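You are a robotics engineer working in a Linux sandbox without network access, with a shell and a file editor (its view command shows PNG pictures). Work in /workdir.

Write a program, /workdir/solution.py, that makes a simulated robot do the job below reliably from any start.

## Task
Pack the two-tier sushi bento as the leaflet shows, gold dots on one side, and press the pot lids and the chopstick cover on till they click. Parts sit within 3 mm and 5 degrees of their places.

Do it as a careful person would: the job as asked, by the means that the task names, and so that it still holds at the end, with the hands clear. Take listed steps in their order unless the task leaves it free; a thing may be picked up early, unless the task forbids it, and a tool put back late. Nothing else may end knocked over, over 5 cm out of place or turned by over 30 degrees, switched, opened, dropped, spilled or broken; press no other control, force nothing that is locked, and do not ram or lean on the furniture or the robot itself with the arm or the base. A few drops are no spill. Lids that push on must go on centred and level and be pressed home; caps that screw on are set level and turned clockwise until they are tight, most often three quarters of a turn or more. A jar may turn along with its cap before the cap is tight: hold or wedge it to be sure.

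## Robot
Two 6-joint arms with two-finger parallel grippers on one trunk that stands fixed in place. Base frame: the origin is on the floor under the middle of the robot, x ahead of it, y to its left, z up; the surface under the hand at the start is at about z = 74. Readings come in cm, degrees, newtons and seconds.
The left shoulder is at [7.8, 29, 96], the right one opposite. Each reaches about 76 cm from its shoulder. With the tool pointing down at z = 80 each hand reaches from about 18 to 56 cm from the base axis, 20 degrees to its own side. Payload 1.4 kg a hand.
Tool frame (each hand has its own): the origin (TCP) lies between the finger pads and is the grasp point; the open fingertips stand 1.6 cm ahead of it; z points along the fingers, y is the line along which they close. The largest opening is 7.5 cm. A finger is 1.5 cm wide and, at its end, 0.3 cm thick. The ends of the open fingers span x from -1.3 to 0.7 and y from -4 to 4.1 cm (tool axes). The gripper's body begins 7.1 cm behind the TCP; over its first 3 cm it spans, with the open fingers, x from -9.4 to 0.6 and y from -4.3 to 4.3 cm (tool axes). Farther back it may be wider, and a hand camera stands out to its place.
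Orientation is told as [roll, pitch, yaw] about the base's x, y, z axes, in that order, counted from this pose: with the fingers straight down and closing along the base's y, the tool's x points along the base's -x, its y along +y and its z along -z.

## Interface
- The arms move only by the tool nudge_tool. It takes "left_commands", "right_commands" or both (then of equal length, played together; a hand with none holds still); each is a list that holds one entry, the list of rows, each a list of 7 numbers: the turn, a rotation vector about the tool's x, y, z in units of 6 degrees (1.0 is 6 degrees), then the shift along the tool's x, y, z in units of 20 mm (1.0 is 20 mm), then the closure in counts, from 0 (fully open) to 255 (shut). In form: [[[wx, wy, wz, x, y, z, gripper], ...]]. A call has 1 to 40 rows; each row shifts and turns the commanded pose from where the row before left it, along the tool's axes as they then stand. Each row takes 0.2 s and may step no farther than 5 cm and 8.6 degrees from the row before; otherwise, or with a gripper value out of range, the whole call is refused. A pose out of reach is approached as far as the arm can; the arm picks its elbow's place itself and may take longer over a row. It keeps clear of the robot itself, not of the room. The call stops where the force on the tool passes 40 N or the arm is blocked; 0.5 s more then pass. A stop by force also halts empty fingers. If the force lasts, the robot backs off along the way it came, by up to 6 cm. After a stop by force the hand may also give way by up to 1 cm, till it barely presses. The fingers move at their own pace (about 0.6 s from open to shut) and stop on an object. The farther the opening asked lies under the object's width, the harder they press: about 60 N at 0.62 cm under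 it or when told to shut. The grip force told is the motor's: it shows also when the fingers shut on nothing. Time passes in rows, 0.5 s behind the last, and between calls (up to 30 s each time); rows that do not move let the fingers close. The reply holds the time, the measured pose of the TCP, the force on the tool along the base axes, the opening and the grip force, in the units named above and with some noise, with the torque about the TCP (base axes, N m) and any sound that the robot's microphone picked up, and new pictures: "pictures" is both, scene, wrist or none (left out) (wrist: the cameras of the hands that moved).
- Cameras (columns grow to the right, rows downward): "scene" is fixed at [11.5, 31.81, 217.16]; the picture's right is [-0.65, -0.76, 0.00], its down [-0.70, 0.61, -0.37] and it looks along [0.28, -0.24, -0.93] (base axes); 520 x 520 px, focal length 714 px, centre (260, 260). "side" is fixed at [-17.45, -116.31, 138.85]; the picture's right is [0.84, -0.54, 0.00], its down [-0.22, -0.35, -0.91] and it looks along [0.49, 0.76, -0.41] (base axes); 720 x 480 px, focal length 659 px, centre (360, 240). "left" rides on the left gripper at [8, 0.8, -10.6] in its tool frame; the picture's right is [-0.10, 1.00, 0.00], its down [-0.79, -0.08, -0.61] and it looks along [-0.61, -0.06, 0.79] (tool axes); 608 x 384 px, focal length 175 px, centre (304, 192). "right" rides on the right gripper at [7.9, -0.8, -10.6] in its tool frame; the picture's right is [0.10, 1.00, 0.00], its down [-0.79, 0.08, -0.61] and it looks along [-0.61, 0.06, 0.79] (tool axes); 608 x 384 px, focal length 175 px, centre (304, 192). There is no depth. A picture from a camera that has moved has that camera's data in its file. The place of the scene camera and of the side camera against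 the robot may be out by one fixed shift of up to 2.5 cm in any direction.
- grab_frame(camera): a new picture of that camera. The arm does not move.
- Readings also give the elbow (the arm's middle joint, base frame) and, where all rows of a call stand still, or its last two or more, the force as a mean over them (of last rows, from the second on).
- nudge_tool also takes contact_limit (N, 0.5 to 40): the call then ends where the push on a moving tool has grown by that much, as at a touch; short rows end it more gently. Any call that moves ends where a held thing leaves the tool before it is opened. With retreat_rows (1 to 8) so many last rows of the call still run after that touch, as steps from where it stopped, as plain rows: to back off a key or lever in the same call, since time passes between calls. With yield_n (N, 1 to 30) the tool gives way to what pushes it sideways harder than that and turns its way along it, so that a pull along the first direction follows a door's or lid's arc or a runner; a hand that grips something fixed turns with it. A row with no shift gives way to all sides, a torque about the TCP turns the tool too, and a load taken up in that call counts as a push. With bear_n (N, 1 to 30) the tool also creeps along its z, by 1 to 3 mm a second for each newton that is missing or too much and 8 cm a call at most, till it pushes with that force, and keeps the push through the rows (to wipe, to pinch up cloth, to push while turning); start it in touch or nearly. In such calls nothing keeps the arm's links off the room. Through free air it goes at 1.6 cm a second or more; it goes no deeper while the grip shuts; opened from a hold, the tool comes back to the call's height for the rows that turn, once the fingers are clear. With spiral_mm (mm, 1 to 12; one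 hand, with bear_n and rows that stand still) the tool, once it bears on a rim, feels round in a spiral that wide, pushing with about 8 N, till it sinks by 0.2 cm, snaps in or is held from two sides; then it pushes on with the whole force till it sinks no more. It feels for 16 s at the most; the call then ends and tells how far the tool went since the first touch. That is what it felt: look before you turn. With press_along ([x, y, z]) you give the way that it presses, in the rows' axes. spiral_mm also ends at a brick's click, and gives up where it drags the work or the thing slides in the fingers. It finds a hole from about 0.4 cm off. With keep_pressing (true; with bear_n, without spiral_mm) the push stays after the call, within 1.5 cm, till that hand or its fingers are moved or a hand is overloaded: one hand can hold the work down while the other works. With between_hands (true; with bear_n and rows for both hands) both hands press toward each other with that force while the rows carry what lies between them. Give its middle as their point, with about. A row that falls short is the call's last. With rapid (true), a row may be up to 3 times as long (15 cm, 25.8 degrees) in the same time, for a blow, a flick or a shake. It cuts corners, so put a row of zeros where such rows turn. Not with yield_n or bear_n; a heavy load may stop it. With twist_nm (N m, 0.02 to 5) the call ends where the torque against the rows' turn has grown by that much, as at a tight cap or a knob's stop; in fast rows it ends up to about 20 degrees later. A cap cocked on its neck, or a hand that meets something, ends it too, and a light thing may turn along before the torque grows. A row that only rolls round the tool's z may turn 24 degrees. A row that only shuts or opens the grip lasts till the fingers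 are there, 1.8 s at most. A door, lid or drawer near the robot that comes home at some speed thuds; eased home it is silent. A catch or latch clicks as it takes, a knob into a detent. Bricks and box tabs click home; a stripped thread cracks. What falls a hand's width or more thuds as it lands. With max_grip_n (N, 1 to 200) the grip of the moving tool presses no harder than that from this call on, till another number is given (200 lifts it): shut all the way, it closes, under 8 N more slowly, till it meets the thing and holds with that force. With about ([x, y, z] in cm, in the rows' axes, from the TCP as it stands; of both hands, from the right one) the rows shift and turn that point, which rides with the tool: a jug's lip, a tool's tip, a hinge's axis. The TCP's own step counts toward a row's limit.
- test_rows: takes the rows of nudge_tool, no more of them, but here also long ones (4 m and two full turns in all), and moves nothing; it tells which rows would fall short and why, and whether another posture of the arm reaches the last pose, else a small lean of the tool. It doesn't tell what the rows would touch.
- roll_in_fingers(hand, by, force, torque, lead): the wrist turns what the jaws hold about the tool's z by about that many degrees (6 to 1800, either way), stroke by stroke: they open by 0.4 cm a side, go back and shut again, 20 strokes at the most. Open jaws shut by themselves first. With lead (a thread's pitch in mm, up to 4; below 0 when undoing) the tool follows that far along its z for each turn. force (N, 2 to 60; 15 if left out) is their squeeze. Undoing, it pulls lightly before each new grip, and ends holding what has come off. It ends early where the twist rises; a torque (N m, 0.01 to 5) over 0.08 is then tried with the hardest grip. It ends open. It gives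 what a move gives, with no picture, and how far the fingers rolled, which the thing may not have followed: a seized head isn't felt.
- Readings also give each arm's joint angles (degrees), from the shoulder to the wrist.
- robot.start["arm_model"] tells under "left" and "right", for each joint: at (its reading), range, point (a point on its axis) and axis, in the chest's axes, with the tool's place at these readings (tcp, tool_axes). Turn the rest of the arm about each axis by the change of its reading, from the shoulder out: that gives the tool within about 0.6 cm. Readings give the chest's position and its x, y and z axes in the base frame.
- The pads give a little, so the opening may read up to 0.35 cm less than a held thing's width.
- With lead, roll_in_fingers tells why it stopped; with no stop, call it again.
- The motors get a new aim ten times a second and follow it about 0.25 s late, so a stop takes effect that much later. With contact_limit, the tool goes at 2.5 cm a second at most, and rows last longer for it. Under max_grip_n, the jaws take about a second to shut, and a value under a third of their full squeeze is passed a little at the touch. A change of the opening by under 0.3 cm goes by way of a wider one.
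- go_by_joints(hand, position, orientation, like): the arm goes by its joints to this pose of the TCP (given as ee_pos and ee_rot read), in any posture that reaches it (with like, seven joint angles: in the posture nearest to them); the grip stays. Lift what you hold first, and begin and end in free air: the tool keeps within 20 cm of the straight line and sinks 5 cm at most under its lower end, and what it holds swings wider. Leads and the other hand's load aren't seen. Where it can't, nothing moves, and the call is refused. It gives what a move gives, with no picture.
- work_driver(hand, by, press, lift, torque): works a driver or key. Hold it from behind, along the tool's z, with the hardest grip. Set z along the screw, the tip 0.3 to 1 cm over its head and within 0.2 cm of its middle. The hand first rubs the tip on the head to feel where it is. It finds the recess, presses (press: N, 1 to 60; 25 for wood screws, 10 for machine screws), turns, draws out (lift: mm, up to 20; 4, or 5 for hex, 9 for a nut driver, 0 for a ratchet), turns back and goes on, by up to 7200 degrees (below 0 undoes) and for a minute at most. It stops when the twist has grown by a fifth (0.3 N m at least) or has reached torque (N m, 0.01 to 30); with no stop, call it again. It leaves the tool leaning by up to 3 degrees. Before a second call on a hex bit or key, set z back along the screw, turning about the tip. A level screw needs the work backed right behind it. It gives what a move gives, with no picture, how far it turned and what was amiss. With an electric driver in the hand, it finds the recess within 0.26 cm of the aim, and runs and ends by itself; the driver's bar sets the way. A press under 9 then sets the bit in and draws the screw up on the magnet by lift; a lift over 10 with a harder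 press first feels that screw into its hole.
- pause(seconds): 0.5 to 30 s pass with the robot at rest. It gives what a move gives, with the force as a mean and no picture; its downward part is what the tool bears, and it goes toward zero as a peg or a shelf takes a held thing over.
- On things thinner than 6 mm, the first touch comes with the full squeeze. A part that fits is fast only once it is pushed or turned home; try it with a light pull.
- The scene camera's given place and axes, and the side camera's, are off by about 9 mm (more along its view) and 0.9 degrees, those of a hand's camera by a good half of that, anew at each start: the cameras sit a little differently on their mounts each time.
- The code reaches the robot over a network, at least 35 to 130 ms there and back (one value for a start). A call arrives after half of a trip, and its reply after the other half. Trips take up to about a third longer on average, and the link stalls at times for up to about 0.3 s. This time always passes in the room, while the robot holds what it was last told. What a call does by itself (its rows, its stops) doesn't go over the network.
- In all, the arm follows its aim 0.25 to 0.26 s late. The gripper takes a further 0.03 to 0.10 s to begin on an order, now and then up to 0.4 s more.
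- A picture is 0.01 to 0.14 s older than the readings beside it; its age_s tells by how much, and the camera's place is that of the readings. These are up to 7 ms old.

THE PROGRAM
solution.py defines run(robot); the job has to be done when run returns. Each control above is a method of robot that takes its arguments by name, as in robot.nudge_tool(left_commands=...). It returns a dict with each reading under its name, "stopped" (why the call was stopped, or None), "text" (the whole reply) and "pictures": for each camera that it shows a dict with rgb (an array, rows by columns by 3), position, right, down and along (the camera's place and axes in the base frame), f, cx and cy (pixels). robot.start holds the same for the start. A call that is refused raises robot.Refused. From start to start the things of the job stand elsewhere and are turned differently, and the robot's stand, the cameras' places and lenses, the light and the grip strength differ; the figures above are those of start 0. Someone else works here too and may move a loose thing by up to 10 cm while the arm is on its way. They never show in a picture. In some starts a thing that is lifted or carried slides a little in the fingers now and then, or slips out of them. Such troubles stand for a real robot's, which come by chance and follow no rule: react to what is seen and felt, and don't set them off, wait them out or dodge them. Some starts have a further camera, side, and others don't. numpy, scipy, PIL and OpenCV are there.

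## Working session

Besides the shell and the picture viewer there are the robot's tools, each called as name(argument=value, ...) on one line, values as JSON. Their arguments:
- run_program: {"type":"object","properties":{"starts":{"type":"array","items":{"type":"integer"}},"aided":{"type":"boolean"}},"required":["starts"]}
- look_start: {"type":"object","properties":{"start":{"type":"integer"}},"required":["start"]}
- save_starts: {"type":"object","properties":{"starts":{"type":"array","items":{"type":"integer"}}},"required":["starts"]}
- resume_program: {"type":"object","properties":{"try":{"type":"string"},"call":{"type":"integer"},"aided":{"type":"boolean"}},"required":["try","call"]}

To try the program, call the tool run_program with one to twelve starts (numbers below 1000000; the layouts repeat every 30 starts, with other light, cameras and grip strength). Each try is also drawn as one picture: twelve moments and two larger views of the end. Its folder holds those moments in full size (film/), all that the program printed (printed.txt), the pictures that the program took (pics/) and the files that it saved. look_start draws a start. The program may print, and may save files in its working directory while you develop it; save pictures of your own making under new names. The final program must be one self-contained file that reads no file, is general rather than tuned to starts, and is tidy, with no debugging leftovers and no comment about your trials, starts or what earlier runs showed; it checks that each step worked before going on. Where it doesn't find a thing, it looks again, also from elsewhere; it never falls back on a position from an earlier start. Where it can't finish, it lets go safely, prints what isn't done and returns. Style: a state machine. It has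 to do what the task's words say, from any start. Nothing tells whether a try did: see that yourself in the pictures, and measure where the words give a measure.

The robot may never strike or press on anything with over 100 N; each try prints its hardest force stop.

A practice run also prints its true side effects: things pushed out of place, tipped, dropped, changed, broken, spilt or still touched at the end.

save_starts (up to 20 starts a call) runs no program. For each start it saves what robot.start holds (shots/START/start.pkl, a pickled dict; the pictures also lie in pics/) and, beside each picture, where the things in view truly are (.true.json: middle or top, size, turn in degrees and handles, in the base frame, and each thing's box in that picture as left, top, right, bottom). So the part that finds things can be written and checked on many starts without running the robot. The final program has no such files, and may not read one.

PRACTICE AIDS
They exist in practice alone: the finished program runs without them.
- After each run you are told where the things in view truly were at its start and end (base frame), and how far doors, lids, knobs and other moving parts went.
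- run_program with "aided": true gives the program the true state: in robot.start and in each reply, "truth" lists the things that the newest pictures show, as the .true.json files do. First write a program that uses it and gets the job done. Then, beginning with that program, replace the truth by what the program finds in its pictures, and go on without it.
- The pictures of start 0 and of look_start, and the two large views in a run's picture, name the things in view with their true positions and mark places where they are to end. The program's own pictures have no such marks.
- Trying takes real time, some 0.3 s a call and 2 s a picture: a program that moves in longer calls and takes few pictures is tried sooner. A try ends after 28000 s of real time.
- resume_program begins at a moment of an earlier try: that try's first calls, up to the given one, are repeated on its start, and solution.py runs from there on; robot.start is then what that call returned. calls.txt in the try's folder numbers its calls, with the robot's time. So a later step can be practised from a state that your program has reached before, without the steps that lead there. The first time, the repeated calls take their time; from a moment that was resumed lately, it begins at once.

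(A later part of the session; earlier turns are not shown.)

```bash
cd /workdir && cat m/g_space.py
```

```text
# -------------------------------------------------------------------------------- the work space

SHELF_BOX = box((-20, 16), (-45, 45), (TABLE, 88))
SHELF = Body([SHELF_BOX])
WHOLE_TABLE = np.array([16.0, -95.0]), np.array([90.0, 50.0])
SWEEP = [(42, -62), (60, -50), (36, -35), (42, -5), (62, 5), (38, 18)]


class Workspace:
    """The table with its parts, the arms and the cameras: looks, finds things and finds ways."""

    def __init__(self, robot):
        self.robot, self.model = robot, Model()
        self.arms = self.right, self.left = Arm(robot, self.model, 'right'), Arm(robot, self.model, 'left')
        picture = robot.start['pictures']['scene']
        self.overhead = Node(self.model, None, camera_pose(picture), spread(1.8, 2.0, 1.0, 1.0))
        self.overhead_gain = colour_gain([picture])
        self.scene, self.recent, self.mistakes = None, [], []

    # Room to move

    def gaps(self, body, pose, reach, ignore=(), hollows=True):
        """The gaps, up to reach, between a body at this pose and the things about it, with or
        without their hollows, and its height over the table."""
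        corners = place(pose, body.corners)
        low, high = corners.min(0) - reach, corners.max(0) + reach
        gaps = [SHELF.gap(body, pose, reach)]
        for part in self.model.parts:
            at, margin = part.world(), 1.5 if part.kind is LEAFLET else 0.0
            near = (np.maximum(low - at[:3, 3], at[:3, 3] - high) < part.kind.radius + part.kind.height).all()
            if near and part not in ignore and not isinstance(part.parent, Tool):
                other = part.kind.body if hollows else part.kind.hull
                gaps.append(other.gap(body, inverse(at) @ pose, reach + margin) - margin)
        return np.array(gaps), low[2] + reach - TABLE

    def room(self, arm, pose, reach):
        """How much room, up to reach, the hand and what it holds have with the tool at this pose.
        The height over the table counts half, as unknown things may lie there."""
        bodies = [(hand_body(round(max(arm.width, arm.opening), 1)), pose)]
        if arm.held:
            bodies.append((arm.held.kind.hull, pose @ arm.held.pose))
        gaps = [self.gaps(body, at, reach, hollows=False) for body, at in bodies]
        return min(min(between.min(), (above - 0.6) / 2) for between, above in gaps)

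    def hover(self, arm, pose, least=3.0):
        """The lowest pose above this one that has room all round."""
        for height in np.arange(least, 14, 0.5):
            if self.room(arm, shift(z=height) @ pose, 1.4) >= 1.3:
                break
        return shift(z=height) @ pose

    def lift(self, arm):
        """Takes the hand straight up till it has room."""
        if self.room(arm, arm.pose(), 1.2) < 1.1:
            arm.slide(self.hover(arm, arm.pose(), 0.5), 0.7)

    def route(self, arm, end):
        """Joint angles by way of which the arm gets through free air to these. The farther it is
        from the start and from the end, the more room it keeps."""
        start = arm.tool.angles
        ends = [arm.tool.pose_at(q) for q in (start, end)]
        rooms = [self.room(arm, pose, 3.0) - 0.3 for pose in ends]

        def free(q, growth):
            pose = arm.tool.pose_at(q)
            needs = [room + growth * (miss(pose, near)[0] + miss(pose, near)[2] / 8) for room, near in zip(rooms, ends)]
            return self.room(arm, pose, 2.6) >= min(2.5, *needs)

        for growth, pull, rise in product((0.3, 0.0), (0, 15, 30), (0, 2, 4, 7, 10, 14, 18)):
            height = min(pose[2, 3] for pose in ends) + rise
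            above = [within_range(arm.tool.angles_for(shift(z=max(height - pose[2, 3], 0)) @ pose)) for pose in ends]
            middle = within_range((above[0] + above[1]) / 2 + pull * np.array([0, -1, 1.2, -0.2, 0, 0]))
            way = [start, above[0], middle, above[1], end]
            between = (q for a, b in zip(way, way[1:]) for q in np.linspace(a, b, 2 + int(np.abs(b - a).max() / 2))[1:])
            if all(free(q, growth) for q in between):
                log('  route', growth, pull, rise)  #D
                return way[1:]
        raise Trouble(f'no free way for the {arm.side} arm')

    def travel(self, arm, pose):
        for other in self.arms:
            if other is not arm:
                self.park(other)
        self.lift(arm)
        arm.swing(self.route(arm, within_range(arm.tool.angles_for(pose))))

    def park(self, arm, angles=None):
        angles = REST[arm.side] if angles is None else angles
        if np.abs(arm.tool.angles - angles).max() > 5:
            self.lift(arm)
            arm.swing(self.route(arm, angles))

    # Looking

    def look(self, arm, *wanted):
        return self.observe(arm, arm.picture(), [part for part in wanted if part])

    def observe(self, arm, picture, wanted):
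        """Corrects the model by the parts near a hand's camera, the wanted ones first. Tells for
        each of those what track tells."""
        view, model = arm.view(picture), self.model
        for part in {*wanted, *(each.base() for each in wanted)} - {arm.held}:
            model.loosen(part, spread(0.03, 0, 0, 0.2))
        results = [(track_held if part is arm.held else track)(model, view, arm.camera, part) for part in wanted]
        for part in model.parts:
            middle = place(inverse(arm.camera.world()), part.world()[None, :3, 3])[0]
            near = middle[2] > 0 and norm(middle) < 18 + 1.5 * part.kind.radius
            if near and part.kind.outlines and part not in wanted and part is not arm.held:
                notice(model, view, arm.camera, part)
        view.pose = arm.camera.world()
        self.recent = self.recent[-5:] + [view]
        snap(self, view, arm.camera, wanted, results)  #D
        return results

    def viewpoint(self, arm, point, distance, spin=0.0, side=0.0):
        """A pose from which the hand's camera sees a point from about this far."""
        bearing = math.degrees(math.atan2(point[1] - arm.foot[1], point[0] - arm.foot[0]))
        choices = [(farther, tilt) for farther in (0, 3, 6, 10, 15, 22, 30) for tilt in (0, 12, 24, 36, 48, -15, -30)]
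        for farther, tilt in sorted(choices, key=lambda choice: choice[0] + (choice[1] / 15) ** 2):
            sight = (distance + farther) * np.array([0.26, 0, -0.97]) + [-8, 0, 10.6]
            pose = upright(*point, bearing) @ turn('y', -tilt) @ turn('x', side) @ turn('z', spin) @ DOWN @ shift(*sight)
            hidden = SHELF_BOX.hides((pose @ arm.camera.pose)[:3, 3], point[None], 2.0)[0] and point[0] > 18
            if np.isfinite(strain(arm.tool.angles_for(pose))) and not hidden and self.room(arm, pose, 3.0) >= 2.4:
                return pose
        return None

    def nearest_arm(self, point):
        return min(self.arms, key=lambda arm: norm(point[:2] - arm.foot))

    def look_from_above(self):
        for arm in self.arms:
            self.park(arm, ASIDE)
        picture = self.robot.grab_frame(camera='scene')['pictures']['scene']
        self.scene = View(picture, self.overhead_gain, self.overhead.world())

    def calibrate(self, arm, part, kinds):
        """Learns an arm's errors, and its camera's mount and colours, from views of a large part;
        they also tell which of these kinds it is."""
        shots = []
        for distance, spin, side in ((27, 0, 0), (25, 30, 8), (22, 70, 0), (20, 15, -10), (23, -30, 8), (21, -70, 0),
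                                     (19, -15, -8), (25, 0, 15)):
            pose = self.viewpoint(arm, part.world()[:3, 3] + 2 * UP, distance, spin, side)
            if pose is not None:
                self.travel(arm, pose)
                shots.append((arm.picture(), arm.reply))
        if len(shots) < 4:
            raise Trouble(f'the {arm.side} camera cannot get near the {part}')
        self.learn(arm, part, kinds, shots)

    def learn(self, arm, part, kinds, shots):
        self.model.loosen(part, spread(3, 0, 0, 5))
        pictures = [picture for picture, _ in shots]
        arm.gain = colour_gain(pictures)
        if not fit_fingers(self.model, pictures, arm.gain, arm.camera, arm.width):
            raise Trouble(f'the {arm.side} camera does not see its fingers')
        results = {kind: [] for kind in kinds}
        for picture, reply in shots:
            arm.take(reply)
            for part.kind in kinds:
                results[part.kind].append(measure(self.model, arm.view(picture), arm.camera, part))
        scores = {kind: np.mean([fit.share / (1 + surprise / 25) for fit, surprise in results[kind]]) for kind in kinds}
        part.kind = max(kinds, key=scores.get)
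        log('scores', arm.side, [(kind.name, round(score, 2)) for kind, score in scores.items()])  #D
        if scores[part.kind] < 0.4:
            raise Trouble(f'the {arm.side} camera does not make out the {part}')
        steps = np.array([fit.step for fit, _ in results[part.kind]]) / spread(1, 1, 3, 3)
        for k in np.argsort(norm(steps - np.median(steps, 0))):
            arm.take(shots[k][1])
            view = arm.view(pictures[k])
            track(self.model, view, arm.camera, part)
            view.pose = arm.camera.world()
            self.recent = self.recent[-7:] + [view]
            snap(self, view, arm.camera, [part], [])  #D
        arm.take(shots[-1][1])
        log('errors', arm.side, arm.tool.errors)  #D

    # Finding things

    def candidates(self, kind, views, count=1):
        """The best places for a part of this kind in what the known parts leave free of the views."""
        self.scene.pose = self.overhead.world()
        yaws = np.arange(-125, -54, 2.5) if kind is LEAFLET else np.arange(0, 180, 3) if kind.radius > 6 else None
        low, high = WHOLE_TABLE[0] + 0.7 * kind.radius, WHOLE_TABLE[1] - (0, 1.5 * kind.radius)
        return search([view.without(self.model.parts) for view in views], kind, rest_height(kind), low, high, yaws, count)

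    def add(self, kind, hit):
        log('found', kind.name, np.array(hit))  #D
        return Part(self.model, kind, upright(hit.x, hit.y, rest_height(kind), hit.yaw),
                    rest_spread(kind) + spread(2.5 if kind.large else 0.5, 0, 0, 0))

    def register(self, part):
        """Corrects the overhead camera and a large part by each other."""
        track(self.model, self.scene, self.overhead, part)

    def lose(self, part):
        self.model.parts.remove(part)

    def find(self, kind, count, views):
        """Adds up to so many parts of a kind to the model, but none where a close look has twice found none."""
        wrong = [spot for other, spot in self.mistakes if other is kind]
        hits = [hit for hit in self.candidates(kind, views, count + len(wrong))
                if hit.score > 0.15 and sum(math.dist(hit[1:3], spot) < 2 for spot in wrong) < 2]
        return [self.add(kind, hit) for hit in hits[:count]]

    def confirm(self, part):
        """Makes sure of a part by a close look, or else takes it out of the model."""
        try:
            found = self.identify(part)
        except Trouble:
            found = False
        if not found:
            self.mistakes.append((part.kind, part.world()[:2, 3]))
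            self.lose(part)
        return found

    def refresh(self, kinds):
        """Brings the model up to date from above; kinds lists the parts that should lie about."""
        self.look_from_above()
        for part in [part for part in self.model.parts if part.parent is None and part.kind.outlines]:
            x, y, z = part.world()[:3, 3]
            if part.kind.large:
                self.register(part)
            elif part.kind is not CHOPSTICK and search([self.scene], part.kind, z, (x - 1, y - 1), (x + 1, y + 1))[0].score < 0.1:
                self.lose(part)
        self.complete(kinds)

    def complete(self, kinds):
        """Adds the parts of these kinds that the model lacks and that show from above."""
        for kind in sorted(dict.fromkeys(kinds), key=lambda kind: kind is CHOPSTICK):
            lacking = kinds.count(kind) - sum(part.kind is kind for part in self.model.parts)
            if lacking > 0:
                self.find(kind, lacking, [self.scene])

    def sweep(self):
        """Gives views of the whole table: one from above, then some through the hands' cameras."""
        self.look_from_above()
        yield self.scene
        for point in np.c_[SWEEP, np.full(len(SWEEP), TABLE)]:
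            arm = self.nearest_arm(point)
            pose = self.viewpoint(arm, point, 26)
            if pose is not None:
                self.travel(arm, pose)
                self.look(arm)
                yield self.recent[-1]

    def seek(self, kind):
        """Searches the table for one more part of a kind, and makes sure of it by a close look."""
        wrong = []
        for view in self.sweep():
            for hit in self.candidates(kind, [view], 3):
                if hit.score > 0.15 and all(math.dist(hit[1:3], spot) > 2 for spot in wrong):
                    part = self.add(kind, hit)
                    if self.confirm(part):
                        return part
                    wrong.append(hit[1:3])
        return None

    def identify(self, part, host=None):
        """Takes a close look at a part, from both sides if that is needed to tell which way round it lies."""
        for side, spin in ((0, 0), (1, 0), (-1, 0), (1, 40), (-1, -40), (1, -40), (-1, 40)):
            point = place(part.world(), np.array([[0, side * part.kind.radius, part.kind.height / 2]]))[0]
            arm = self.nearest_arm(point)
            self.lift(arm)
            if not arm.held:
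                arm.opening = WIDEST
            pose = self.viewpoint(arm, point, 15 + part.kind.height, spin)
            if pose is None:
                continue
            self.travel(arm, pose)
            seen = self.look(arm, host, part)[-1]
            if seen is False:
                return False
            if seen and (part.facing > 0.9 or not (part.kind.mark or part.kind is CHOPSTICK)):
                return True
        return False

    def free_spots(self, part, seat):
        """Poses on bare table in which a part can be set down on its way to a seat."""
        self.look_from_above()
        xs, ys = (np.arange(a, b, 0.5, np.float32) for a, b in zip(*WHOLE_TABLE))
        bare = ground_map([self.scene], ('table', 'sheen'), [TABLE], xs, ys)[0]
        bare = (cv2.medianBlur(bare, 3) > 0.5).astype(np.uint8)
        inside, plans = np.zeros_like(bare), []
        for other in self.model.parts:
            plans.append(((place(other.world(), other.kind.body.corners)[:, :2] - WHOLE_TABLE[0]) * 2).astype(np.int32))
            cv2.fillConvexPoly(bare, cv2.convexHull(plans[-1]), int(other is part))
        cv2.fillConvexPoly(inside, cv2.convexHull(np.vstack(plans)), 1)
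        room = cv2.distanceTransform(bare * inside, cv2.DIST_L2, 5) / 2
        grid = np.stack(np.meshgrid(xs, ys), -1)
        feet = [self.nearest_arm(pose[:3, 3]).foot for pose in (part.world(), seat)]
        cost = np.maximum(*(np.abs(norm(grid - foot) - 42) for foot in feet)) + 4 * np.maximum(part.kind.radius + 3 - room, 0)
        cost[room < part.kind.radius + 0.8] = np.inf
        spots = []
        for _ in range(4):
            spot = grid.reshape(-1, 2)[cost.argmin()]
            if np.isfinite(cost.min()):
                spots += [upright(*spot, TABLE, yaw) for yaw in np.arange(0, part.kind.period or 1, 30)]
            cost[norm(grid - spot) < 5] = np.inf
        return spots

    # Holding

    def take_hold(self, arm, part, grasp):
        """Fixes a part to a hand whose fingers have shut on it and so have centred it."""
        part.spin(yaw_of(inverse(part.world()) @ nearest_turn(part.kind.period, part.world(), arm.pose() @ inverse(grasp.pose))))
        self.model.hand_over(part, arm.tool)
        part.pose = pose_of(step_of(part.pose @ grasp.pose) * [1, 0, 1, 0, 1, 0]) @ inverse(grasp.pose)
        self.model.loosen(part, spread(0.06, 0.06, 1.5, 1.5))
        arm.held = part

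    def let_go(self, arm, host):
        """Opens the fingers just enough, and takes them straight up."""
        if host:
            self.model.hand_over(arm.held, host)
            self.model.loosen(arm.held, spread(0.15, 0.15, 2, 2))
            arm.held = None
        else:
            self.drop(arm, rest_height(arm.held.kind), rest_spread(arm.held.kind))
        arm.open(arm.width + 0.8)
        arm.rise(2.0)
        self.lift(arm)

    def drop(self, arm, floor, sigma):
        """Takes a part that has left the fingers to lie somewhere under them, at about this height."""
        part, arm.held = arm.held, None
        pose = part.world()
        part.put(None, upright(*pose[:2, 3], floor, yaw_of(pose)), sigma)

    # Planning

    def poke(self, arm, point):
        """The steepest pose in easy reach that has the fingertips at this point."""
        bearing = math.degrees(math.atan2(point[1] - arm.foot[1], point[0] - arm.foot[0]))
        pitches = np.array([8, 15, 22, 30, 38, 46])
        tools = upright(*point, bearing) @ turn('y', -pitches) @ DOWN @ shift(z=-FINGERTIP)
        return tools[np.argmin(strain(arm.tool.angles_for(shift(z=2) @ tools)) + (pitches / 20) ** 2)]

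    def effort(self, arm, part, pose, grasp, spare, limit=np.inf):
        """The least cost, and the tool's pose for it, of holding a part so at this pose, in any
        turn that leaves the part as it is. spare is how much wider than the part the fingers open."""
        tools = pose @ part.kind.turns @ grasp.pose
        costs = (strain(arm.tool.angles_for(tools)) + strain(arm.tool.angles_for(shift(z=3.0) @ tools))) / 2
        ignore = () if np.allclose(pose, part.world()) and not grasp.rough else (part,)
        best = limit, None
        for k in np.argsort(costs):
            if costs[k] >= best[0]:
                break
            tool = shift(z=spare / 2 * abs(tools[k, 2, 1])) @ tools[k]
            gaps, above = self.gaps(hand_body(round(min(grasp.width + spare, WIDEST), 1)), tool, 0.6, ignore)
            cost = costs[k] + 4 * np.square(1 - gaps / 0.6).sum()
            if gaps.min() > 0.08 and above > (-0.2 if grasp.rough else 0.08) and cost < best[0]:
                best = cost, tools[k]
        return best if best[1] is not None else (np.inf, None)

    def best_grasp(self, arm, part, start, end, final, limit=np.inf):
        """The cost and the grasp with which an arm best takes a part from one pose to another. For the
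        final move the hand should be steep, as its camera then sees best where the part goes."""
        best = limit, None
        for grasp in part.kind.grasps:
            cost = grasp.cost
            if final:
                cost += np.inf if grasp.rough else (max(lean_of(grasp.pose @ DOWN) - 15, 0) / 10) ** 2
            for at, held, spare in ((start, grasp.reaching(), 1.6), (end, grasp, 0.8)):
                if cost < best[0]:
                    cost += self.effort(arm, part, at, held, spare, best[0] - cost)[0]
            if cost < best[0]:
                best = cost, grasp
        return best if best[1] else (np.inf, None)
```

```bash
cd /workdir && cat m/b_parts.py
```

```text
# ---------------------------------------------------------------------------------------- parts

# An outline is a solid whose silhouette shows these colours inside, between two heights; a picture's
# edges may lie off it by about so many pixels. With facing, it shows to that side only.
Outline = namedtuple('Outline', 'solid colours low high bias facing', defaults=(-99, 99, 0.2, None))
# A patch is a piece of a part's ground plan, less a hole, that shows these colours at these
# heights (or, if not wanted, does not).
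Patch = namedtuple('Patch', 'colours heights area hole wanted', defaults=(None, True))
# A mark is some points that show these colours, unless the part is turned round; they face this way.
Mark = namedtuple('Mark', 'colours points facing')

WIDEST, FINGERTIP = 7.5, 1.6
# The hand's pitch, and how far it leans aside to keep clear of something as it takes a part.
SLANTS = [(pitch, 0) for pitch in (15, 5, 25, -5, 33, 40, 46, 50, -15, -25, -35)] + [(5, -7), (5, 7), (5, -12), (5, 12)]


class Grasp(namedtuple('Grasp', 'pose width cost rough lean', defaults=(False, 0))):
    """The tool's pose in the frame of the held part, the part's width there and how unwelcome the grasp
    is. A rough one only serves to bring the part nearer."""

    def reaching(self):
        """The grasp as it is before the fingers shut and right the part."""
        return self._replace(pose=self.pose @ turn('x', self.lean))


def pinches(width, headings, points, cost=0.0):
    """The grasps with the fingertips 1 cm past one of the points, the first of which is the best. The
    hand's heading is across the line along which it closes."""
    return [Grasp(upright(*point, heading) @ turn('y', -pitch) @ DOWN @ shift(z=1 - FINGERTIP), width,
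                  cost + 0.08 * math.dist(point, points[0]) ** 2 + ((pitch - 12) / 28) ** 2 + abs(lean), False, lean)
            for point in points for heading in headings for pitch, lean in SLANTS]


def stretch(width, tips, pitch, cost, spin=0, swivel=0):
    """A rough grasp with the hand held low and its fingertips at this point, for the end of the arm's reach."""
    pose = shift(*tips) @ turn('y', -pitch) @ turn('z', spin) @ turn('y', swivel) @ DOWN @ shift(z=-FINGERTIP)
    return Grasp(pose, width, cost, True)


def round_grasps(width, height):
    far = [(0.4, 1.15, 54.5, 3), (0, 1.7, 56.5, 4), (-0.4, 1.85, 57.3, 6), (-0.8, 1.9, 57.5, 9)]
    return pinches(width, [0], [(0, 0, height)]) + [stretch(width, (x, 0, z), pitch, cost) for x, z, pitch, cost in far]


class Kind:
    """What a part looks like and how it is held. Its origin is the middle of its underside; period is
    the turn that leaves it as it was, 0 for a round part; squeeze is the grip force for it."""

    def __init__(self, name, period, blocks, outlines, patches, grasps=(), squeeze=15, mark=None):
        self.name, self.period, self.blocks, self.outlines, self.patches = name, period, blocks, outlines, patches
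        self.grasps, self.squeeze, self.mark = sorted(grasps, key=lambda grasp: grasp.cost), squeeze, mark
        self.body = Body(blocks)
        self.hull = Body([Solid(self.body.corners)])
        self.plan = self.body.corners[ConvexHull(self.body.corners[:, :2]).vertices, :2]
        self.radius, self.height = norm(self.plan).max(), self.body.high[2]
        self.large = self.radius > 9 and np.ptp(self.plan[:, 1]) > 3
        self.turns = turn('z', np.arange(0, 360, period or 15))


def nearest_turn(period, seat, pose):
    """The seat, turned by whole periods to be as near as may be to the pose."""
    angle = yaw_of(inverse(seat) @ pose)
    return seat @ turn('z', angle - wrap(angle, period) if period else angle)


BLACK, RED, WOOD = ('black', 'glare'), ('red', 'pink'), ('table', 'bamboo', 'rice')
RICE, WRAP = ('rice', 'cream', 'bamboo', 'white'), ('cream', 'rice', 'bamboo', 'carrot', 'avocado')
TIER_PLAN = rounded(rectangle(19.8, 13.3), 0.1, 8)
WALL, FLOOR, FOOT, TIER_HEIGHT = 0.25, 0.4, 0.6, 4.2
SLOT_X, CELL_X, ROW_Y = 3.25, 6.5, 2.8
PLATE_TOP, CRADLE_BED, CRADLE_Y = 1.0, 1.65, 1.15


def plain(colours, plan, heights):
    """The patches of a part of one colour."""
    return [Patch(colours, heights, plan), Patch(colours, heights, rounded(plan, 1.2), rounded(plan, 0.2), False)]


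def tier_kind(name, colours, base, slots):
    top, middle = base + TIER_HEIGHT, base + TIER_HEIGHT / 2 + 0.05
    blocks = [prism(rectangle(20, WALL, y=side * (6.75 - WALL / 2)), base, top) for side in (-1, 1)]
    blocks += [prism(rectangle(WALL, 13.5, x=side * (10 - WALL / 2)), base, top) for side in (-1, 1)]
    blocks.append(prism(rectangle(19.3, 12.8), 0, base + FLOOR))
    blocks += [prism(rectangle(0.9, 0.6, x, y), base, base + 3.2) for x in slots for y in (-6.25, 6.25)]
    side = shift(0, -6.75, middle) @ turn('x', 90)
    outlines = [Outline(prism(TIER_PLAN, base, top), colours, top - 0.1),
                Outline(moved(prism(circle(0.87), 0, 0.06), side), ('gold',), facing=side[:3, 2])]
    if colours is RED:
        outlines.append(Outline(prism(rounded(rectangle(19.5, 13.0), 0.15, 8), base, top), RED, high=base + 0.1, bias=1.0))
    grasps = []
    for sign in (-1, 1):
        grasps += pinches(WALL, (0, 180), [(x, sign * 6.62, top - 1) for x in (0, -2, 2, -5, 5, -7, 7)])
        grasps += pinches(WALL, (90, 270), [(sign * 9.87, y, top - 1) for y in (0, -2, 2, -4, 4)], 0.5)
    dot = Mark(('gold',), place(side, np.c_[circle(0.4, corners=8), np.zeros(8)]), side[:3, 2])
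    return Kind(name, 360, blocks, outlines, plain(colours, TIER_PLAN, (base, top)), grasps, 45, dot)


def lid_kind():
    plate = prism(TIER_PLAN, FOOT, PLATE_TOP)
    blocks = [plate, prism(rectangle(19.3, 12.8), 0, FOOT)]
    for side in (-1, 1):
        blocks.append(prism(rectangle(0.3, 4.0, x=side * 8.9), PLATE_TOP, 2.5))
        blocks += [prism(rectangle(1.4, width, side * 6.0, y), PLATE_TOP, 2.5)
                   for y, width in ((-1.85, 0.3), (0, 1.2), (1.85, 0.3))]
    grasps = pinches(4.0, [180], [(6.0, 0, 2.2)]) + pinches(0.3, (90, 270), [(8.9, 0, 2.2)], 0.5)
    return Kind('lid', 180, blocks, [Outline(plate, BLACK, PLATE_TOP - 0.1)], plain(BLACK, TIER_PLAN, (PLATE_TOP,)),
                grasps, 45)


def cover_kind():
    plan = rectangle(19, 4.7)
    body = prism(plan, 0, 1.8)
    grasps = pinches(4.7, [0], [(x, 0, 1.5) for x in (0, -2, 2, -4, 4, -6, 6)])
    outlines = [Outline(body, RED, 1.7), Outline(body, RED, high=0.1, bias=0.7)]
    return Kind('chopstick cover', 180, [body], outlines, plain(RED, plan, (0, 1.8)), grasps, 25)


def divider_kind():
    plan = rectangle(12.5, 0.3)
    body = prism(plan, 0, 3.1)
    patches = [Patch(('green',), (1.3, 2.7), plan)]
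    grasps = pinches(0.3, [0], [(x, 0, 2.4) for x in (0, -2, 2, -4, 4)])
    return Kind('divider', 180, [body], [Outline(body, ('green',))], patches, grasps, 45)


def maki_kind(filling):
    outlines = [Outline(prism(circle(1.71), 2.64, 2.65), RICE), Outline(prism(circle(1.8), 0, 2.6), ('nori',), high=2.4)]
    patches = [Patch((filling,), (2.6,), circle(0.45)), Patch(RICE, (2.6,), circle(1.5), circle(0.95))]
    return Kind(filling + ' maki', 0, [prism(circle(1.8, corners=12), 0, 2.6)], outlines, patches,
                round_grasps(3.6, 1.8), 8)


def roll_kind():
    section = circle(1, corners=16) * [1.7, 1.5]
    levels = [(section * scale, side * y) for side in (-1, 1) for y, scale in ((4.2, 1), (4.5, 0.8))]
    body = moved(layers(*levels), shift(z=1.5) @ turn('x', 90))
    grasps = pinches(3.4, [90], [(0, y, 1.6) for y in (0, -1.5, 1.5, -3, 3)])
    for pitch, past, cost in ((20, 0.7, 2), (33, 0.4, 3), (44, 0.12, 5), (53, -0.1, 8)):
        grasps += [stretch(3.3, (past * math.sin(pitch * DEG), y, 1.5 - past * math.cos(pitch * DEG)), pitch,
                           cost + abs(y) / 2 + abs(swivel) / 30, spin, swivel)
                   for y in (0, -2, 2) for spin in (-90, 90) for swivel in (0, -15, 15)]
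    return Kind('rice paper roll', 180, [body], [Outline(body, WRAP)], plain(WRAP, rectangle(3.0, 8.6), (1.8,)), grasps, 8)


def ball_kind():
    corners = [[-1.6, -1.5], [1.6, -1.5], [0, 1.5]]
    plan, face, band = rounded(corners, 0.9), rounded(corners, 0.65), rectangle(1.8, 2.0, y=-1.4)
    body = layers((face, 0), (plan, 0.3), (plan, 2.3), (face, 2.6))
    outlines = [Outline(body, ('rice', 'cream'), 0.5), Outline(prism(band, 2.6, 2.62), ('nori', 'black'))]
    patches = [Patch(RICE, (2.6,), face, rounded(band, 0.2)), Patch(('nori', 'black'), (2.6,), rectangle(1.4, 1.5, y=-1.3))]
    grasps = pinches(4.8, (0, 180), [(0, 0, 1.8)])
    for side in (-1, 1):
        grasps += pinches(4.65, (side * 62, side * 62 + 180), [(side * 0.35, -0.84, 1.8)], 0.5)
    return Kind('rice ball', 360, [prism(rounded(corners, 0.9, 8), 0, 2.6)], outlines, patches, grasps, 8)


def chopstick_kind():
    plan = np.array([[-8.5, -0.3], [5.6, -0.3], [8.5, -0.13], [8.5, 0.13], [5.6, 0.3], [-8.5, 0.3]])
    grasps = [grasp for z, cost in ((0.95, 0), (1.3, 1.5))
              for grasp in pinches(0.6, (0, 180), [(x, 0, z) for x in (0, -1, 1)], cost)]
    return Kind('chopstick', 360, [prism(plan, 0, 0.6)], [Outline(prism(plan, 0.59, 0.6), WOOD)],
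                plain(WOOD, plan, (0.6,)), grasps, 20)


def pot_kind(name, side, top):
    """The sauce is glossy, so that its colour is sure only from above."""
    plan = circle(1.68)
    outlines = [Outline(prism(plan, 0, 2.2), side, high=2.1), Outline(prism(circle(1.64), 2.18, 2.19), (), bias=0.4)]
    return Kind(name, 0, [prism(circle(1.68, corners=12), 0, 2.2)], outlines, plain(top, plan, (2.2,)),
                round_grasps(3.36, 1.9))


def pot_lid_kind():
    plan = circle(1.95)
    return Kind('pot lid', 0, [prism(circle(1.95, corners=12), 0, 1.1)], [Outline(prism(plan, 0, 1.1), ('white',), 0.5)],
                plain(('white',), plan, (1.1,)), pinches(3.9, [0], [(0, 0, 1.3)]), 25)


def leaflet_kind():
    """The leaflet leans back on a prop; only its margins are plain white."""
    def strip(colours, length, width, x, up, wanted=True):
        return Patch(colours, (max(up, 0) * 0.866,), rectangle(length, width, x, up * 0.5 - 7.5), None, wanted)

    body = Solid(np.array([[x, y, z] for x in (-21.3, 21.3) for y, z in ((-7.5, 0), (7.5, 26.5), (9, 0))]))
    patches = [strip(('white',), 41, 0.5, 0, up) for up in (0.8, 29.2)] + [strip(('white',), 41, 1.0, 0, -2.5, False)]
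    patches += [strip(('white',), 1.5, 2.0, x, 4, False) for x in (-23, 23)]
    return Kind('leaflet', 360, [body], [], patches)


BLACK_TIER = tier_kind('black tier', BLACK, 0, (-SLOT_X, SLOT_X))
RED_TIER = tier_kind('red tier', RED, FOOT, (SLOT_X,))
LID, COVER, DIVIDER, CHOPSTICK, LEAFLET = lid_kind(), cover_kind(), divider_kind(), chopstick_kind(), leaflet_kind()
MAKI = {filling: maki_kind(filling) for filling in ('carrot', 'avocado', 'cabbage')}
ROLL, BALL, POT_LID = roll_kind(), ball_kind(), pot_lid_kind()
CHILLI_POT = pot_kind('chilli pot', ('chilli',), RED + ('chilli',))
PEANUT_POT = pot_kind('peanut pot', ('gold',), ('gold',))


# ------------------------------------------------------------------------------------- the hand

# The edges of a finger as its camera sees them, with y counted outward from the gripping face.
FINGER_BACK = np.array([[0.6, 0.26, 1.62], [0.61, 0.75, -1.19], [0.62, 2.2, -4.66]])
FINGER_FACE = np.array([[0.05, 0.02, 1.52], [-0.52, 0.04, 1.52], [-1.75, 0.02, 0.08], [-4.48, 0.21, -2.88]])


@lru_cache(maxsize=None)
def hand_body(opening):
    """The fingers, the gripper, the wrist and the camera, in the tool's frame."""
    sections = [(-0.55, 0.27, 1.6), (-2.9, 0.75, -1.2), (-6.0, 2.2, -4.7), (-8.0, 2.6, -7.0)]
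    blocks = []
    for side in (-1, 1):
        levels = [(rectangle(0.6 - x, thick, (0.6 + x) / 2, side * (opening + thick) / 2), z) for x, thick, z in sections]
        blocks += [layers(*levels[:2]), layers(*levels[1:])]
    half = max(4.3, opening / 2 + 2.6)
    blocks += [box((-9.4, 0.9), (-half, half), (-10.1, -6.9)), prism(circle(3.5, -4.4, corners=6), -17, -10),
               prism(circle(6.5, -4.4, corners=6), -27, -16),
               layers((rectangle(1.6, 4.0, 8.3), -9.9), (rectangle(3.4, 4.0, 8.7), -11.3), (rectangle(11, 4.0, 4.5), -13.6))]
    return Body(blocks)
```

```bash
cd /workdir && cat m/d_world.py && sed -n 150,242p m/a_geometry.py
```

```text
# ------------------------------------------------------------------------------ the world model

def frame(node):
    return node.world() if node else np.eye(4)


class Node:
    """Something with an uncertain pose in the frame of its parent."""

    def __init__(self, model, parent, pose, sigma):
        self.model, self.parent, self.pose = model, parent, pose
        self.span = model.add(self, sigma)

    def world(self):
        return frame(self.parent) @ self.pose

    def jacobian(self):
        """The step, in the world's axes, that each unknown of the model gives this node."""
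        result = self.parent.jacobian() if self.parent else np.zeros((6, len(self.model.covariance)))
        result[:, self.span] += self.own_jacobian()
        return result

    def own_jacobian(self):
        return adjoint(self.world())

    def correct(self, change):
        self.pose = self.pose @ pose_of(change)

    def put(self, parent, pose, sigma):
        """Forgets what was known, and takes this pose in the world, fixed to this parent."""
        self.parent = parent
        self.pose = inverse(frame(parent)) @ pose
        self.model.forget(self.span, sigma)


class Part(Node):
    def __init__(self, model, kind, pose, sigma):
        super().__init__(model, None, pose, sigma)
        self.kind, self.facing = kind, 0.0
        model.parts.append(self)

    def __str__(self):
        return self.kind.name

    def base(self):
        """The lowest part of the stack that it belongs to."""
        return self.parent.base() if isinstance(self.parent, Part) else self

    def family(self):
        """The part with all that rides on it."""
        return [self] + [each for part in self.model.parts if part.parent is self for each in part.family()]

    def spin(self, degrees):
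        """Turns its own axes about their z."""
        self.pose = self.pose @ turn('z', degrees)
        change, covariance = adjoint(turn('z', -degrees)), self.model.covariance
        covariance[self.span] = change @ covariance[self.span]
        covariance[:, self.span] = covariance[:, self.span] @ change.T


class Tool(Node):
    """A hand's true pose. Its joints are off by a fixed amount, by sag and by their play, yet the
    fingertips are read nearly right in the middle of the arm's range."""

    OFFSET = [0.1, 1, 1, 3.5, 3, 5]
    SAG = [0.4, 0.4, 0.4, 0.4]
    PLAY = [0.3, 0.15, 0.15, 0.2, 0.2, 0.3]

    def __init__(self, model, foot):
        stand = Node(model, None, shift(*foot, SHOULDER_HEIGHT), spread(1.5, 0.7, 0.8, 1.2))
        super().__init__(model, stand, np.eye(4), self.OFFSET + self.SAG + self.PLAY)
        self.foot, self.errors = foot, np.zeros(self.span.stop - self.span.start)
        self.reading = self.angles = self.twists = None
        self.read(shift(foot[0] + 35, foot[1], TABLE + 6) @ DOWN)
        model.absorb(self, None, Fit(np.zeros(6), np.diag([10.0] * 3 + [0.0] * 3), 0, 0))

    def mixing(self, q):
        """How the errors add up at the joints."""
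        forearm, hand = np.sin(np.cumsum(q[1:4])[1:] * DEG)
        levers = [np.sin(q[1] * DEG) + forearm - 1.4, 2 * (forearm - 0.9), 2 * hand, 2 * np.sin(q[4] * DEG)]
        return np.c_[np.eye(6), np.eye(6)[:, 1:5] * levers, np.eye(6)]

    def read(self, pose):
        """Takes a new reading; the joints that have moved lie anywhere in their play again."""
        angles = backward(self.foot, pose)
        travel = np.full(6, 99.0) if self.angles is None else np.abs(angles - self.angles)
        kept = np.exp(-travel / 1.0 - travel.max() / 10)
        self.errors[-6:] *= kept
        self.model.fade(slice(self.span.stop - 6, self.span.stop), kept, self.PLAY)
        self.reading, self.angles = pose, angles
        self.correct(0.0)

    def correct(self, change):
        self.errors += change
        true, twists = forward((0, 0), self.angles + self.mixing(self.angles) @ self.errors)
        lower = shift(z=-SHOULDER_HEIGHT)
        self.pose = lower @ true @ inverse(forward(self.foot, self.angles)[0]) @ self.reading
        self.twists = adjoint(lower) @ twists @ self.mixing(self.angles) * DEG

    def own_jacobian(self):
        return adjoint(self.parent.world()) @ self.twists

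    def angles_for(self, poses):
        """About what the joints read with the tool truly at these poses."""
        return backward((0, 0), shift(z=SHOULDER_HEIGHT) @ inverse(self.parent.world()) @ poses) - self.errors[:6]

    def reading_for(self, pose):
        angles = self.angles_for(pose)
        return forward(self.foot, angles - self.mixing(angles)[:, 6:] @ self.errors[6:])[0]

    def pose_at(self, angles):
        true = forward((0, 0), angles + self.mixing(angles) @ self.errors)[0]
        return self.parent.world() @ shift(z=-SHOULDER_HEIGHT) @ true


class Model:
    """All nodes with their joint covariance: a Kalman filter over poses."""

    def __init__(self):
        self.nodes, self.parts = [], []
        self.covariance = np.zeros((0, 0))

    def add(self, node, sigma):
        span = slice(len(self.covariance), len(self.covariance) + len(sigma))
        self.covariance = np.pad(self.covariance, (0, len(sigma)))
        self.nodes.append(node)
        self.forget(span, sigma)
        return span

    def fade(self, span, kept, sigma):
        self.covariance[span] *= kept[:, None]
        self.covariance[:, span] *= kept
        self.covariance[span, span] += np.diag((1 - kept ** 2) * np.square(sigma))

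    def forget(self, span, sigma):
        self.fade(span, np.zeros(len(sigma)), sigma)

    def hand_over(self, node, parent):
        """Fixes a node to another parent, keeping what is known of its pose."""
        pose, jacobian, _ = self.relation(node, parent)
        self.covariance[node.span] = jacobian @ self.covariance
        self.covariance[:, node.span] = self.covariance @ jacobian.T
        node.parent, node.pose = parent, pose

    def loosen(self, node, sigma):
        self.covariance[node.span, node.span] += np.diag(np.square(sigma))

    def relation(self, node, other):
        """The node's pose in the other's frame, its jacobian in the node's axes and its covariance."""
        pose = node.world()
        jacobian = adjoint(inverse(pose)) @ (node.jacobian() - (other.jacobian() if other else 0))
        return inverse(frame(other)) @ pose, jacobian, jacobian @ self.covariance @ jacobian.T + 1e-9 * np.eye(6)

    def absorb(self, node, other, fit):
        """Corrects all nodes by a fit of this node in the other's frame."""
        relative, jacobian, prior = self.relation(node, other)
        gain = self.covariance @ jacobian.T @ np.linalg.inv(prior)
        target = relative @ pose_of(fit.step)
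        for _ in range(2):
            change = gain @ step_of(inverse(node.world()) @ frame(other) @ target)
            for each in self.nodes:
                if change[each.span].any():
                    each.correct(change[each.span])
        self.covariance -= gain @ (prior - np.linalg.inv(np.linalg.inv(prior) + fit.information)) @ gain.T
        self.covariance = (self.covariance + self.covariance.T) / 2

    def visible(self, part, eye, points, poses=None):
        """Which points of a part's outline can be told from the eye: no part is in front of them,
        and no large one of the same colours behind. poses holds parts that are taken to lie elsewhere."""
        free = np.ones(len(points), bool)
        middle, rays = points.mean(0), (points - eye) / norm(points - eye)[:, None]
        size, sight = norm(points - middle).max(), (middle - eye) / norm(middle - eye)
        for other in self.parts:
            pose = poses[other] if poses and other in poses else other.world()
            if other is part or norm(np.cross(pose[:3, 3] - eye, sight)) > size + other.kind.radius + other.kind.height:
                continue
            alike = (part.kind.large and other.kind.large and other.parent is None and other.family() == [other]
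                     and other.kind.patches[0].colours == part.kind.patches[0].colours)
            local = place(inverse(pose), np.vstack([eye, points + rays * (30 if alike else -0.4)]))
            for block in other.kind.blocks:
                free &= ~block.hides(local[0], local[1:], 0.12)
        return free

    def fit(self, view, camera, part, members, start, reaches):
        """Fits the outlines of some parts that move as one with this part."""
        relative, _, prior = self.relation(part, camera)
        view.pose = camera.world()
        inner = {each: inverse(part.world()) @ each.world() for each in members + part.family()}

        def contours(pose):
            poses = {each: view.pose @ pose @ inner[each] for each in inner}
            for member in members:
                for outline in member.kind.outlines:
                    points, along = outline_points(view, outline, pose @ inner[member])
                    if len(points) > 2:
                        free = self.visible(member, view.pose[:3, 3], place(poses[member], points), poses)
                        if free.any():
                            yield outline, place(inner[member], points[free]), along[free] @ inner[member][:3, :3].T

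        return fit_outlines(view, contours, relative, prior, start, reaches)

    def lay_flat(self, part, host, seat):
        """Takes it as known that a part rests level at the height of this seat."""
        step = step_of(inverse(part.world()) @ nearest_turn(0, frame(host) @ seat, part.world()))
        information = np.diag([0, 0, 0.03 ** -2, (0.5 * DEG) ** -2, (0.5 * DEG) ** -2, 0])
        prior = self.relation(part, host)[2]
        step = np.linalg.solve(np.linalg.inv(prior) + information, information @ step)
        self.absorb(part, host, Fit(step, information, 0, 0))


# ------------------------------------------------------------------------------------ the hands

def finger_edges(width):
    """Points on the edges of both fingers in the tool's frame, and the way along them."""
    points, along = [], []
    for side in (-1, 1):
        for line, sense in ((FINGER_BACK, -side), (FINGER_FACE, side)):
            line = (line + [0, width / 2, 0]) * [1, side, 1]
            for a, b in zip(line, line[1:]):
                count = max(3, int(norm(b - a) / 0.15))
                points += [a + (b - a) * (k + 0.5) / count for k in range(count)]
                along += [(b - a) * sense] * count
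    return np.array(points), np.array(along)


def hide_gripper(view, tool, width):
    """Marks the gripper in a hand camera's view; tool is the tool's pose in the camera's frame."""
    mirror = -np.sign(inverse(tool)[1, 3])
    for side in (-1, 1):
        finger = np.vstack([FINGER_BACK, FINGER_FACE, [[0.6, 2.6, -7], [-7, 0.4, -5.5], [-7, 2.6, -7]]])
        for piece in ([0, 1, 3, 4, 5], [1, 2, 5, 6, 7, 8, 9]):
            view.cover(place(tool, (finger[piece] + [0, width / 2, 0]) * [1, side, 1]), 2)
    view.cover(place(tool, np.array([[0.7, mirror * (y - width / 2), z] for y in (-2.6, 3.6) for z in (-5.6, -8)])), 2)
    view.cover(place(tool, np.array([[0.7, y, z] for y in (-4.6, 4.6) for z in (-6.9, -13)])), 2)


def fit_fingers(model, pictures, gain, camera, width):
    """Finds a hand camera's mount from the fingers, which stay sharp in the mean of its pictures."""
    view = View(dict(pictures[0], rgb=np.mean([picture['rgb'] for picture in pictures], 0)), gain, camera.world())
    light = np.log(cv2.GaussianBlur(view.rgb.mean(2), (0, 0), 1.2) + 15)
    view.maps['finger',] = np.clip((cv2.dilate(light, np.ones((9, 9), np.uint8)) - light) * 5, 0, 1)
    relative, _, prior = model.relation(camera.parent, camera)
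    points, along = finger_edges(width)
    seen = place(relative, points[::3])
    normals = np.cross(seen, along[::3] @ relative[:3, :3].T)[:, :2]
    normals *= 3 / norm(normals)[:, None]
    shifts = np.mgrid[-1.2:1.21:0.12, -1.2:1.21:0.12, -2.2:2.21:0.2].reshape(3, -1).T
    pixels = view.pixels(seen + shifts[:, None])
    contrast = np.clip(sample(light, pixels + normals) - sample(light, pixels - normals), -0.3, 0.3).mean(1)
    start = np.r_[shifts[contrast.argmax()] @ relative[:3, :3], 0, 0, 0]
    fit = fit_outlines(view, lambda pose: [(Outline(None, ('finger',)), points, along)], relative, prior, start, (4, 3, 2, 2))
    if fit.share > 0.5:
        model.absorb(camera.parent, camera, fit)
    return fit.share > 0.5
    """How awkward joint angles are: infinite near their limits."""
    cost = (np.maximum(50 - q[..., 2], 0) / 30) ** 2 + (q[..., 4] / 45) ** 2 + (q[..., 5] / 110) ** 4
    return np.where(((q > JOINT_LOW + JOINT_SPARE) & (q < JOINT_HIGH - JOINT_SPARE)).all(-1), cost, np.inf)


# --------------------------------------------------------------------------------------- solids

class Solid:
    """The convex hull of some points."""

    def __init__(self, points):
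        hull = ConvexHull(points)
        self.points = hull.points[hull.vertices]
        self.centre = self.points.mean(0)
        self.planes = np.unique(hull.equations.round(5) + 0.0, axis=0)
        edges = [(np.delete(corners, k), face, other)
                 for face, corners in enumerate(hull.simplices) for k, other in enumerate(hull.neighbors[face])
                 if face < other and hull.equations[face, :3] @ hull.equations[other, :3] < 0.99999]
        self.edges = np.array([hull.points[ends] for ends, _, _ in edges])
        self.sides = np.array([hull.equations[[face, other]] for _, face, other in edges])

    def silhouette(self, eye):
        facing = self.sides[..., :3] @ eye + self.sides[..., 3] > 0
        return self.edges[facing[:, 0] != facing[:, 1]]

    def hides(self, eye, points, margin):
        """Which of the points it covers, seen from the eye."""
        start = self.planes[:, :3] @ eye + self.planes[:, 3] - margin
        slope = (points - eye) @ self.planes[:, :3].T
        crossing = -start / np.where(np.abs(slope) < 1e-9, 1e-9, slope)
        enter = np.where(slope < 0, crossing, 0).max(1)
        return enter < np.where(slope < 0, 1, crossing).min(1).clip(max=1)


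class Body:
    """Several solids as one, with points along their edges."""

    def __init__(self, solids):
        edges = np.vstack([solid.edges for solid in solids])
        points = np.vstack([np.linspace(a, b, 2 + int(norm(b - a) / 0.4)) for a, b in edges])
        self.points = points[np.unique((points / 0.15).round(), axis=0, return_index=True)[1]]
        self.corners = np.vstack([solid.points for solid in solids])
        self.planes = np.vstack([solid.planes for solid in solids])
        self.starts = np.cumsum([0] + [len(solid.planes) for solid in solids[:-1]])
        self.low, self.high = self.corners.min(0), self.corners.max(0)

    def distance(self, points, reach):
        """The distance of the nearest point, up to reach; below zero inside."""
        near = points[((points > self.low - reach) & (points < self.high + reach)).all(1)]
        if not len(near):
            return reach
        sides = near @ self.planes[:, :3].T + self.planes[:, 3]
        return min(reach, np.maximum.reduceat(sides, self.starts, axis=1).min())

    def gap(self, other, relative, reach):
        """The gap, up to reach, to another body that has this pose in the body's frame."""
        corners = place(relative, other.corners)
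        if (corners.min(0) > self.high + reach).any() or (corners.max(0) < self.low - reach).any():
            return reach
        return min(self.distance(place(relative, other.points), reach),
                   other.distance(place(inverse(relative), self.points), reach))


def rectangle(length, width, x=0.0, y=0.0):
    return np.array([[-1, -1], [1, -1], [1, 1], [-1, 1]]) * [length / 2, width / 2] + [x, y]


def circle(radius, x=0.0, y=0.0, corners=24):
    angle = np.arange(corners) * 2 * math.pi / corners
    return np.c_[np.cos(angle), np.sin(angle)] * radius * (1 + 3.3 / corners ** 2) + [x, y]


def rounded(polygon, radius, corners=16):
    """A convex polygon grown by a radius."""
    points = (np.asarray(polygon)[:, None] + circle(radius, corners=corners)).reshape(-1, 2)
    return points[ConvexHull(points).vertices]


def layers(*levels):
    """The solid through outlines at several heights."""
    return Solid(np.vstack([np.c_[outline, np.full(len(outline), z)] for outline, z in levels]))


def prism(outline, bottom, top):
    return layers((outline, bottom), (outline, top))


def box(xs, ys, zs):
    return Solid(np.array([[x, y, z] for x in xs for y in ys for z in zs], float))


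def moved(solid, pose):
    return Solid(place(pose, solid.points))
```

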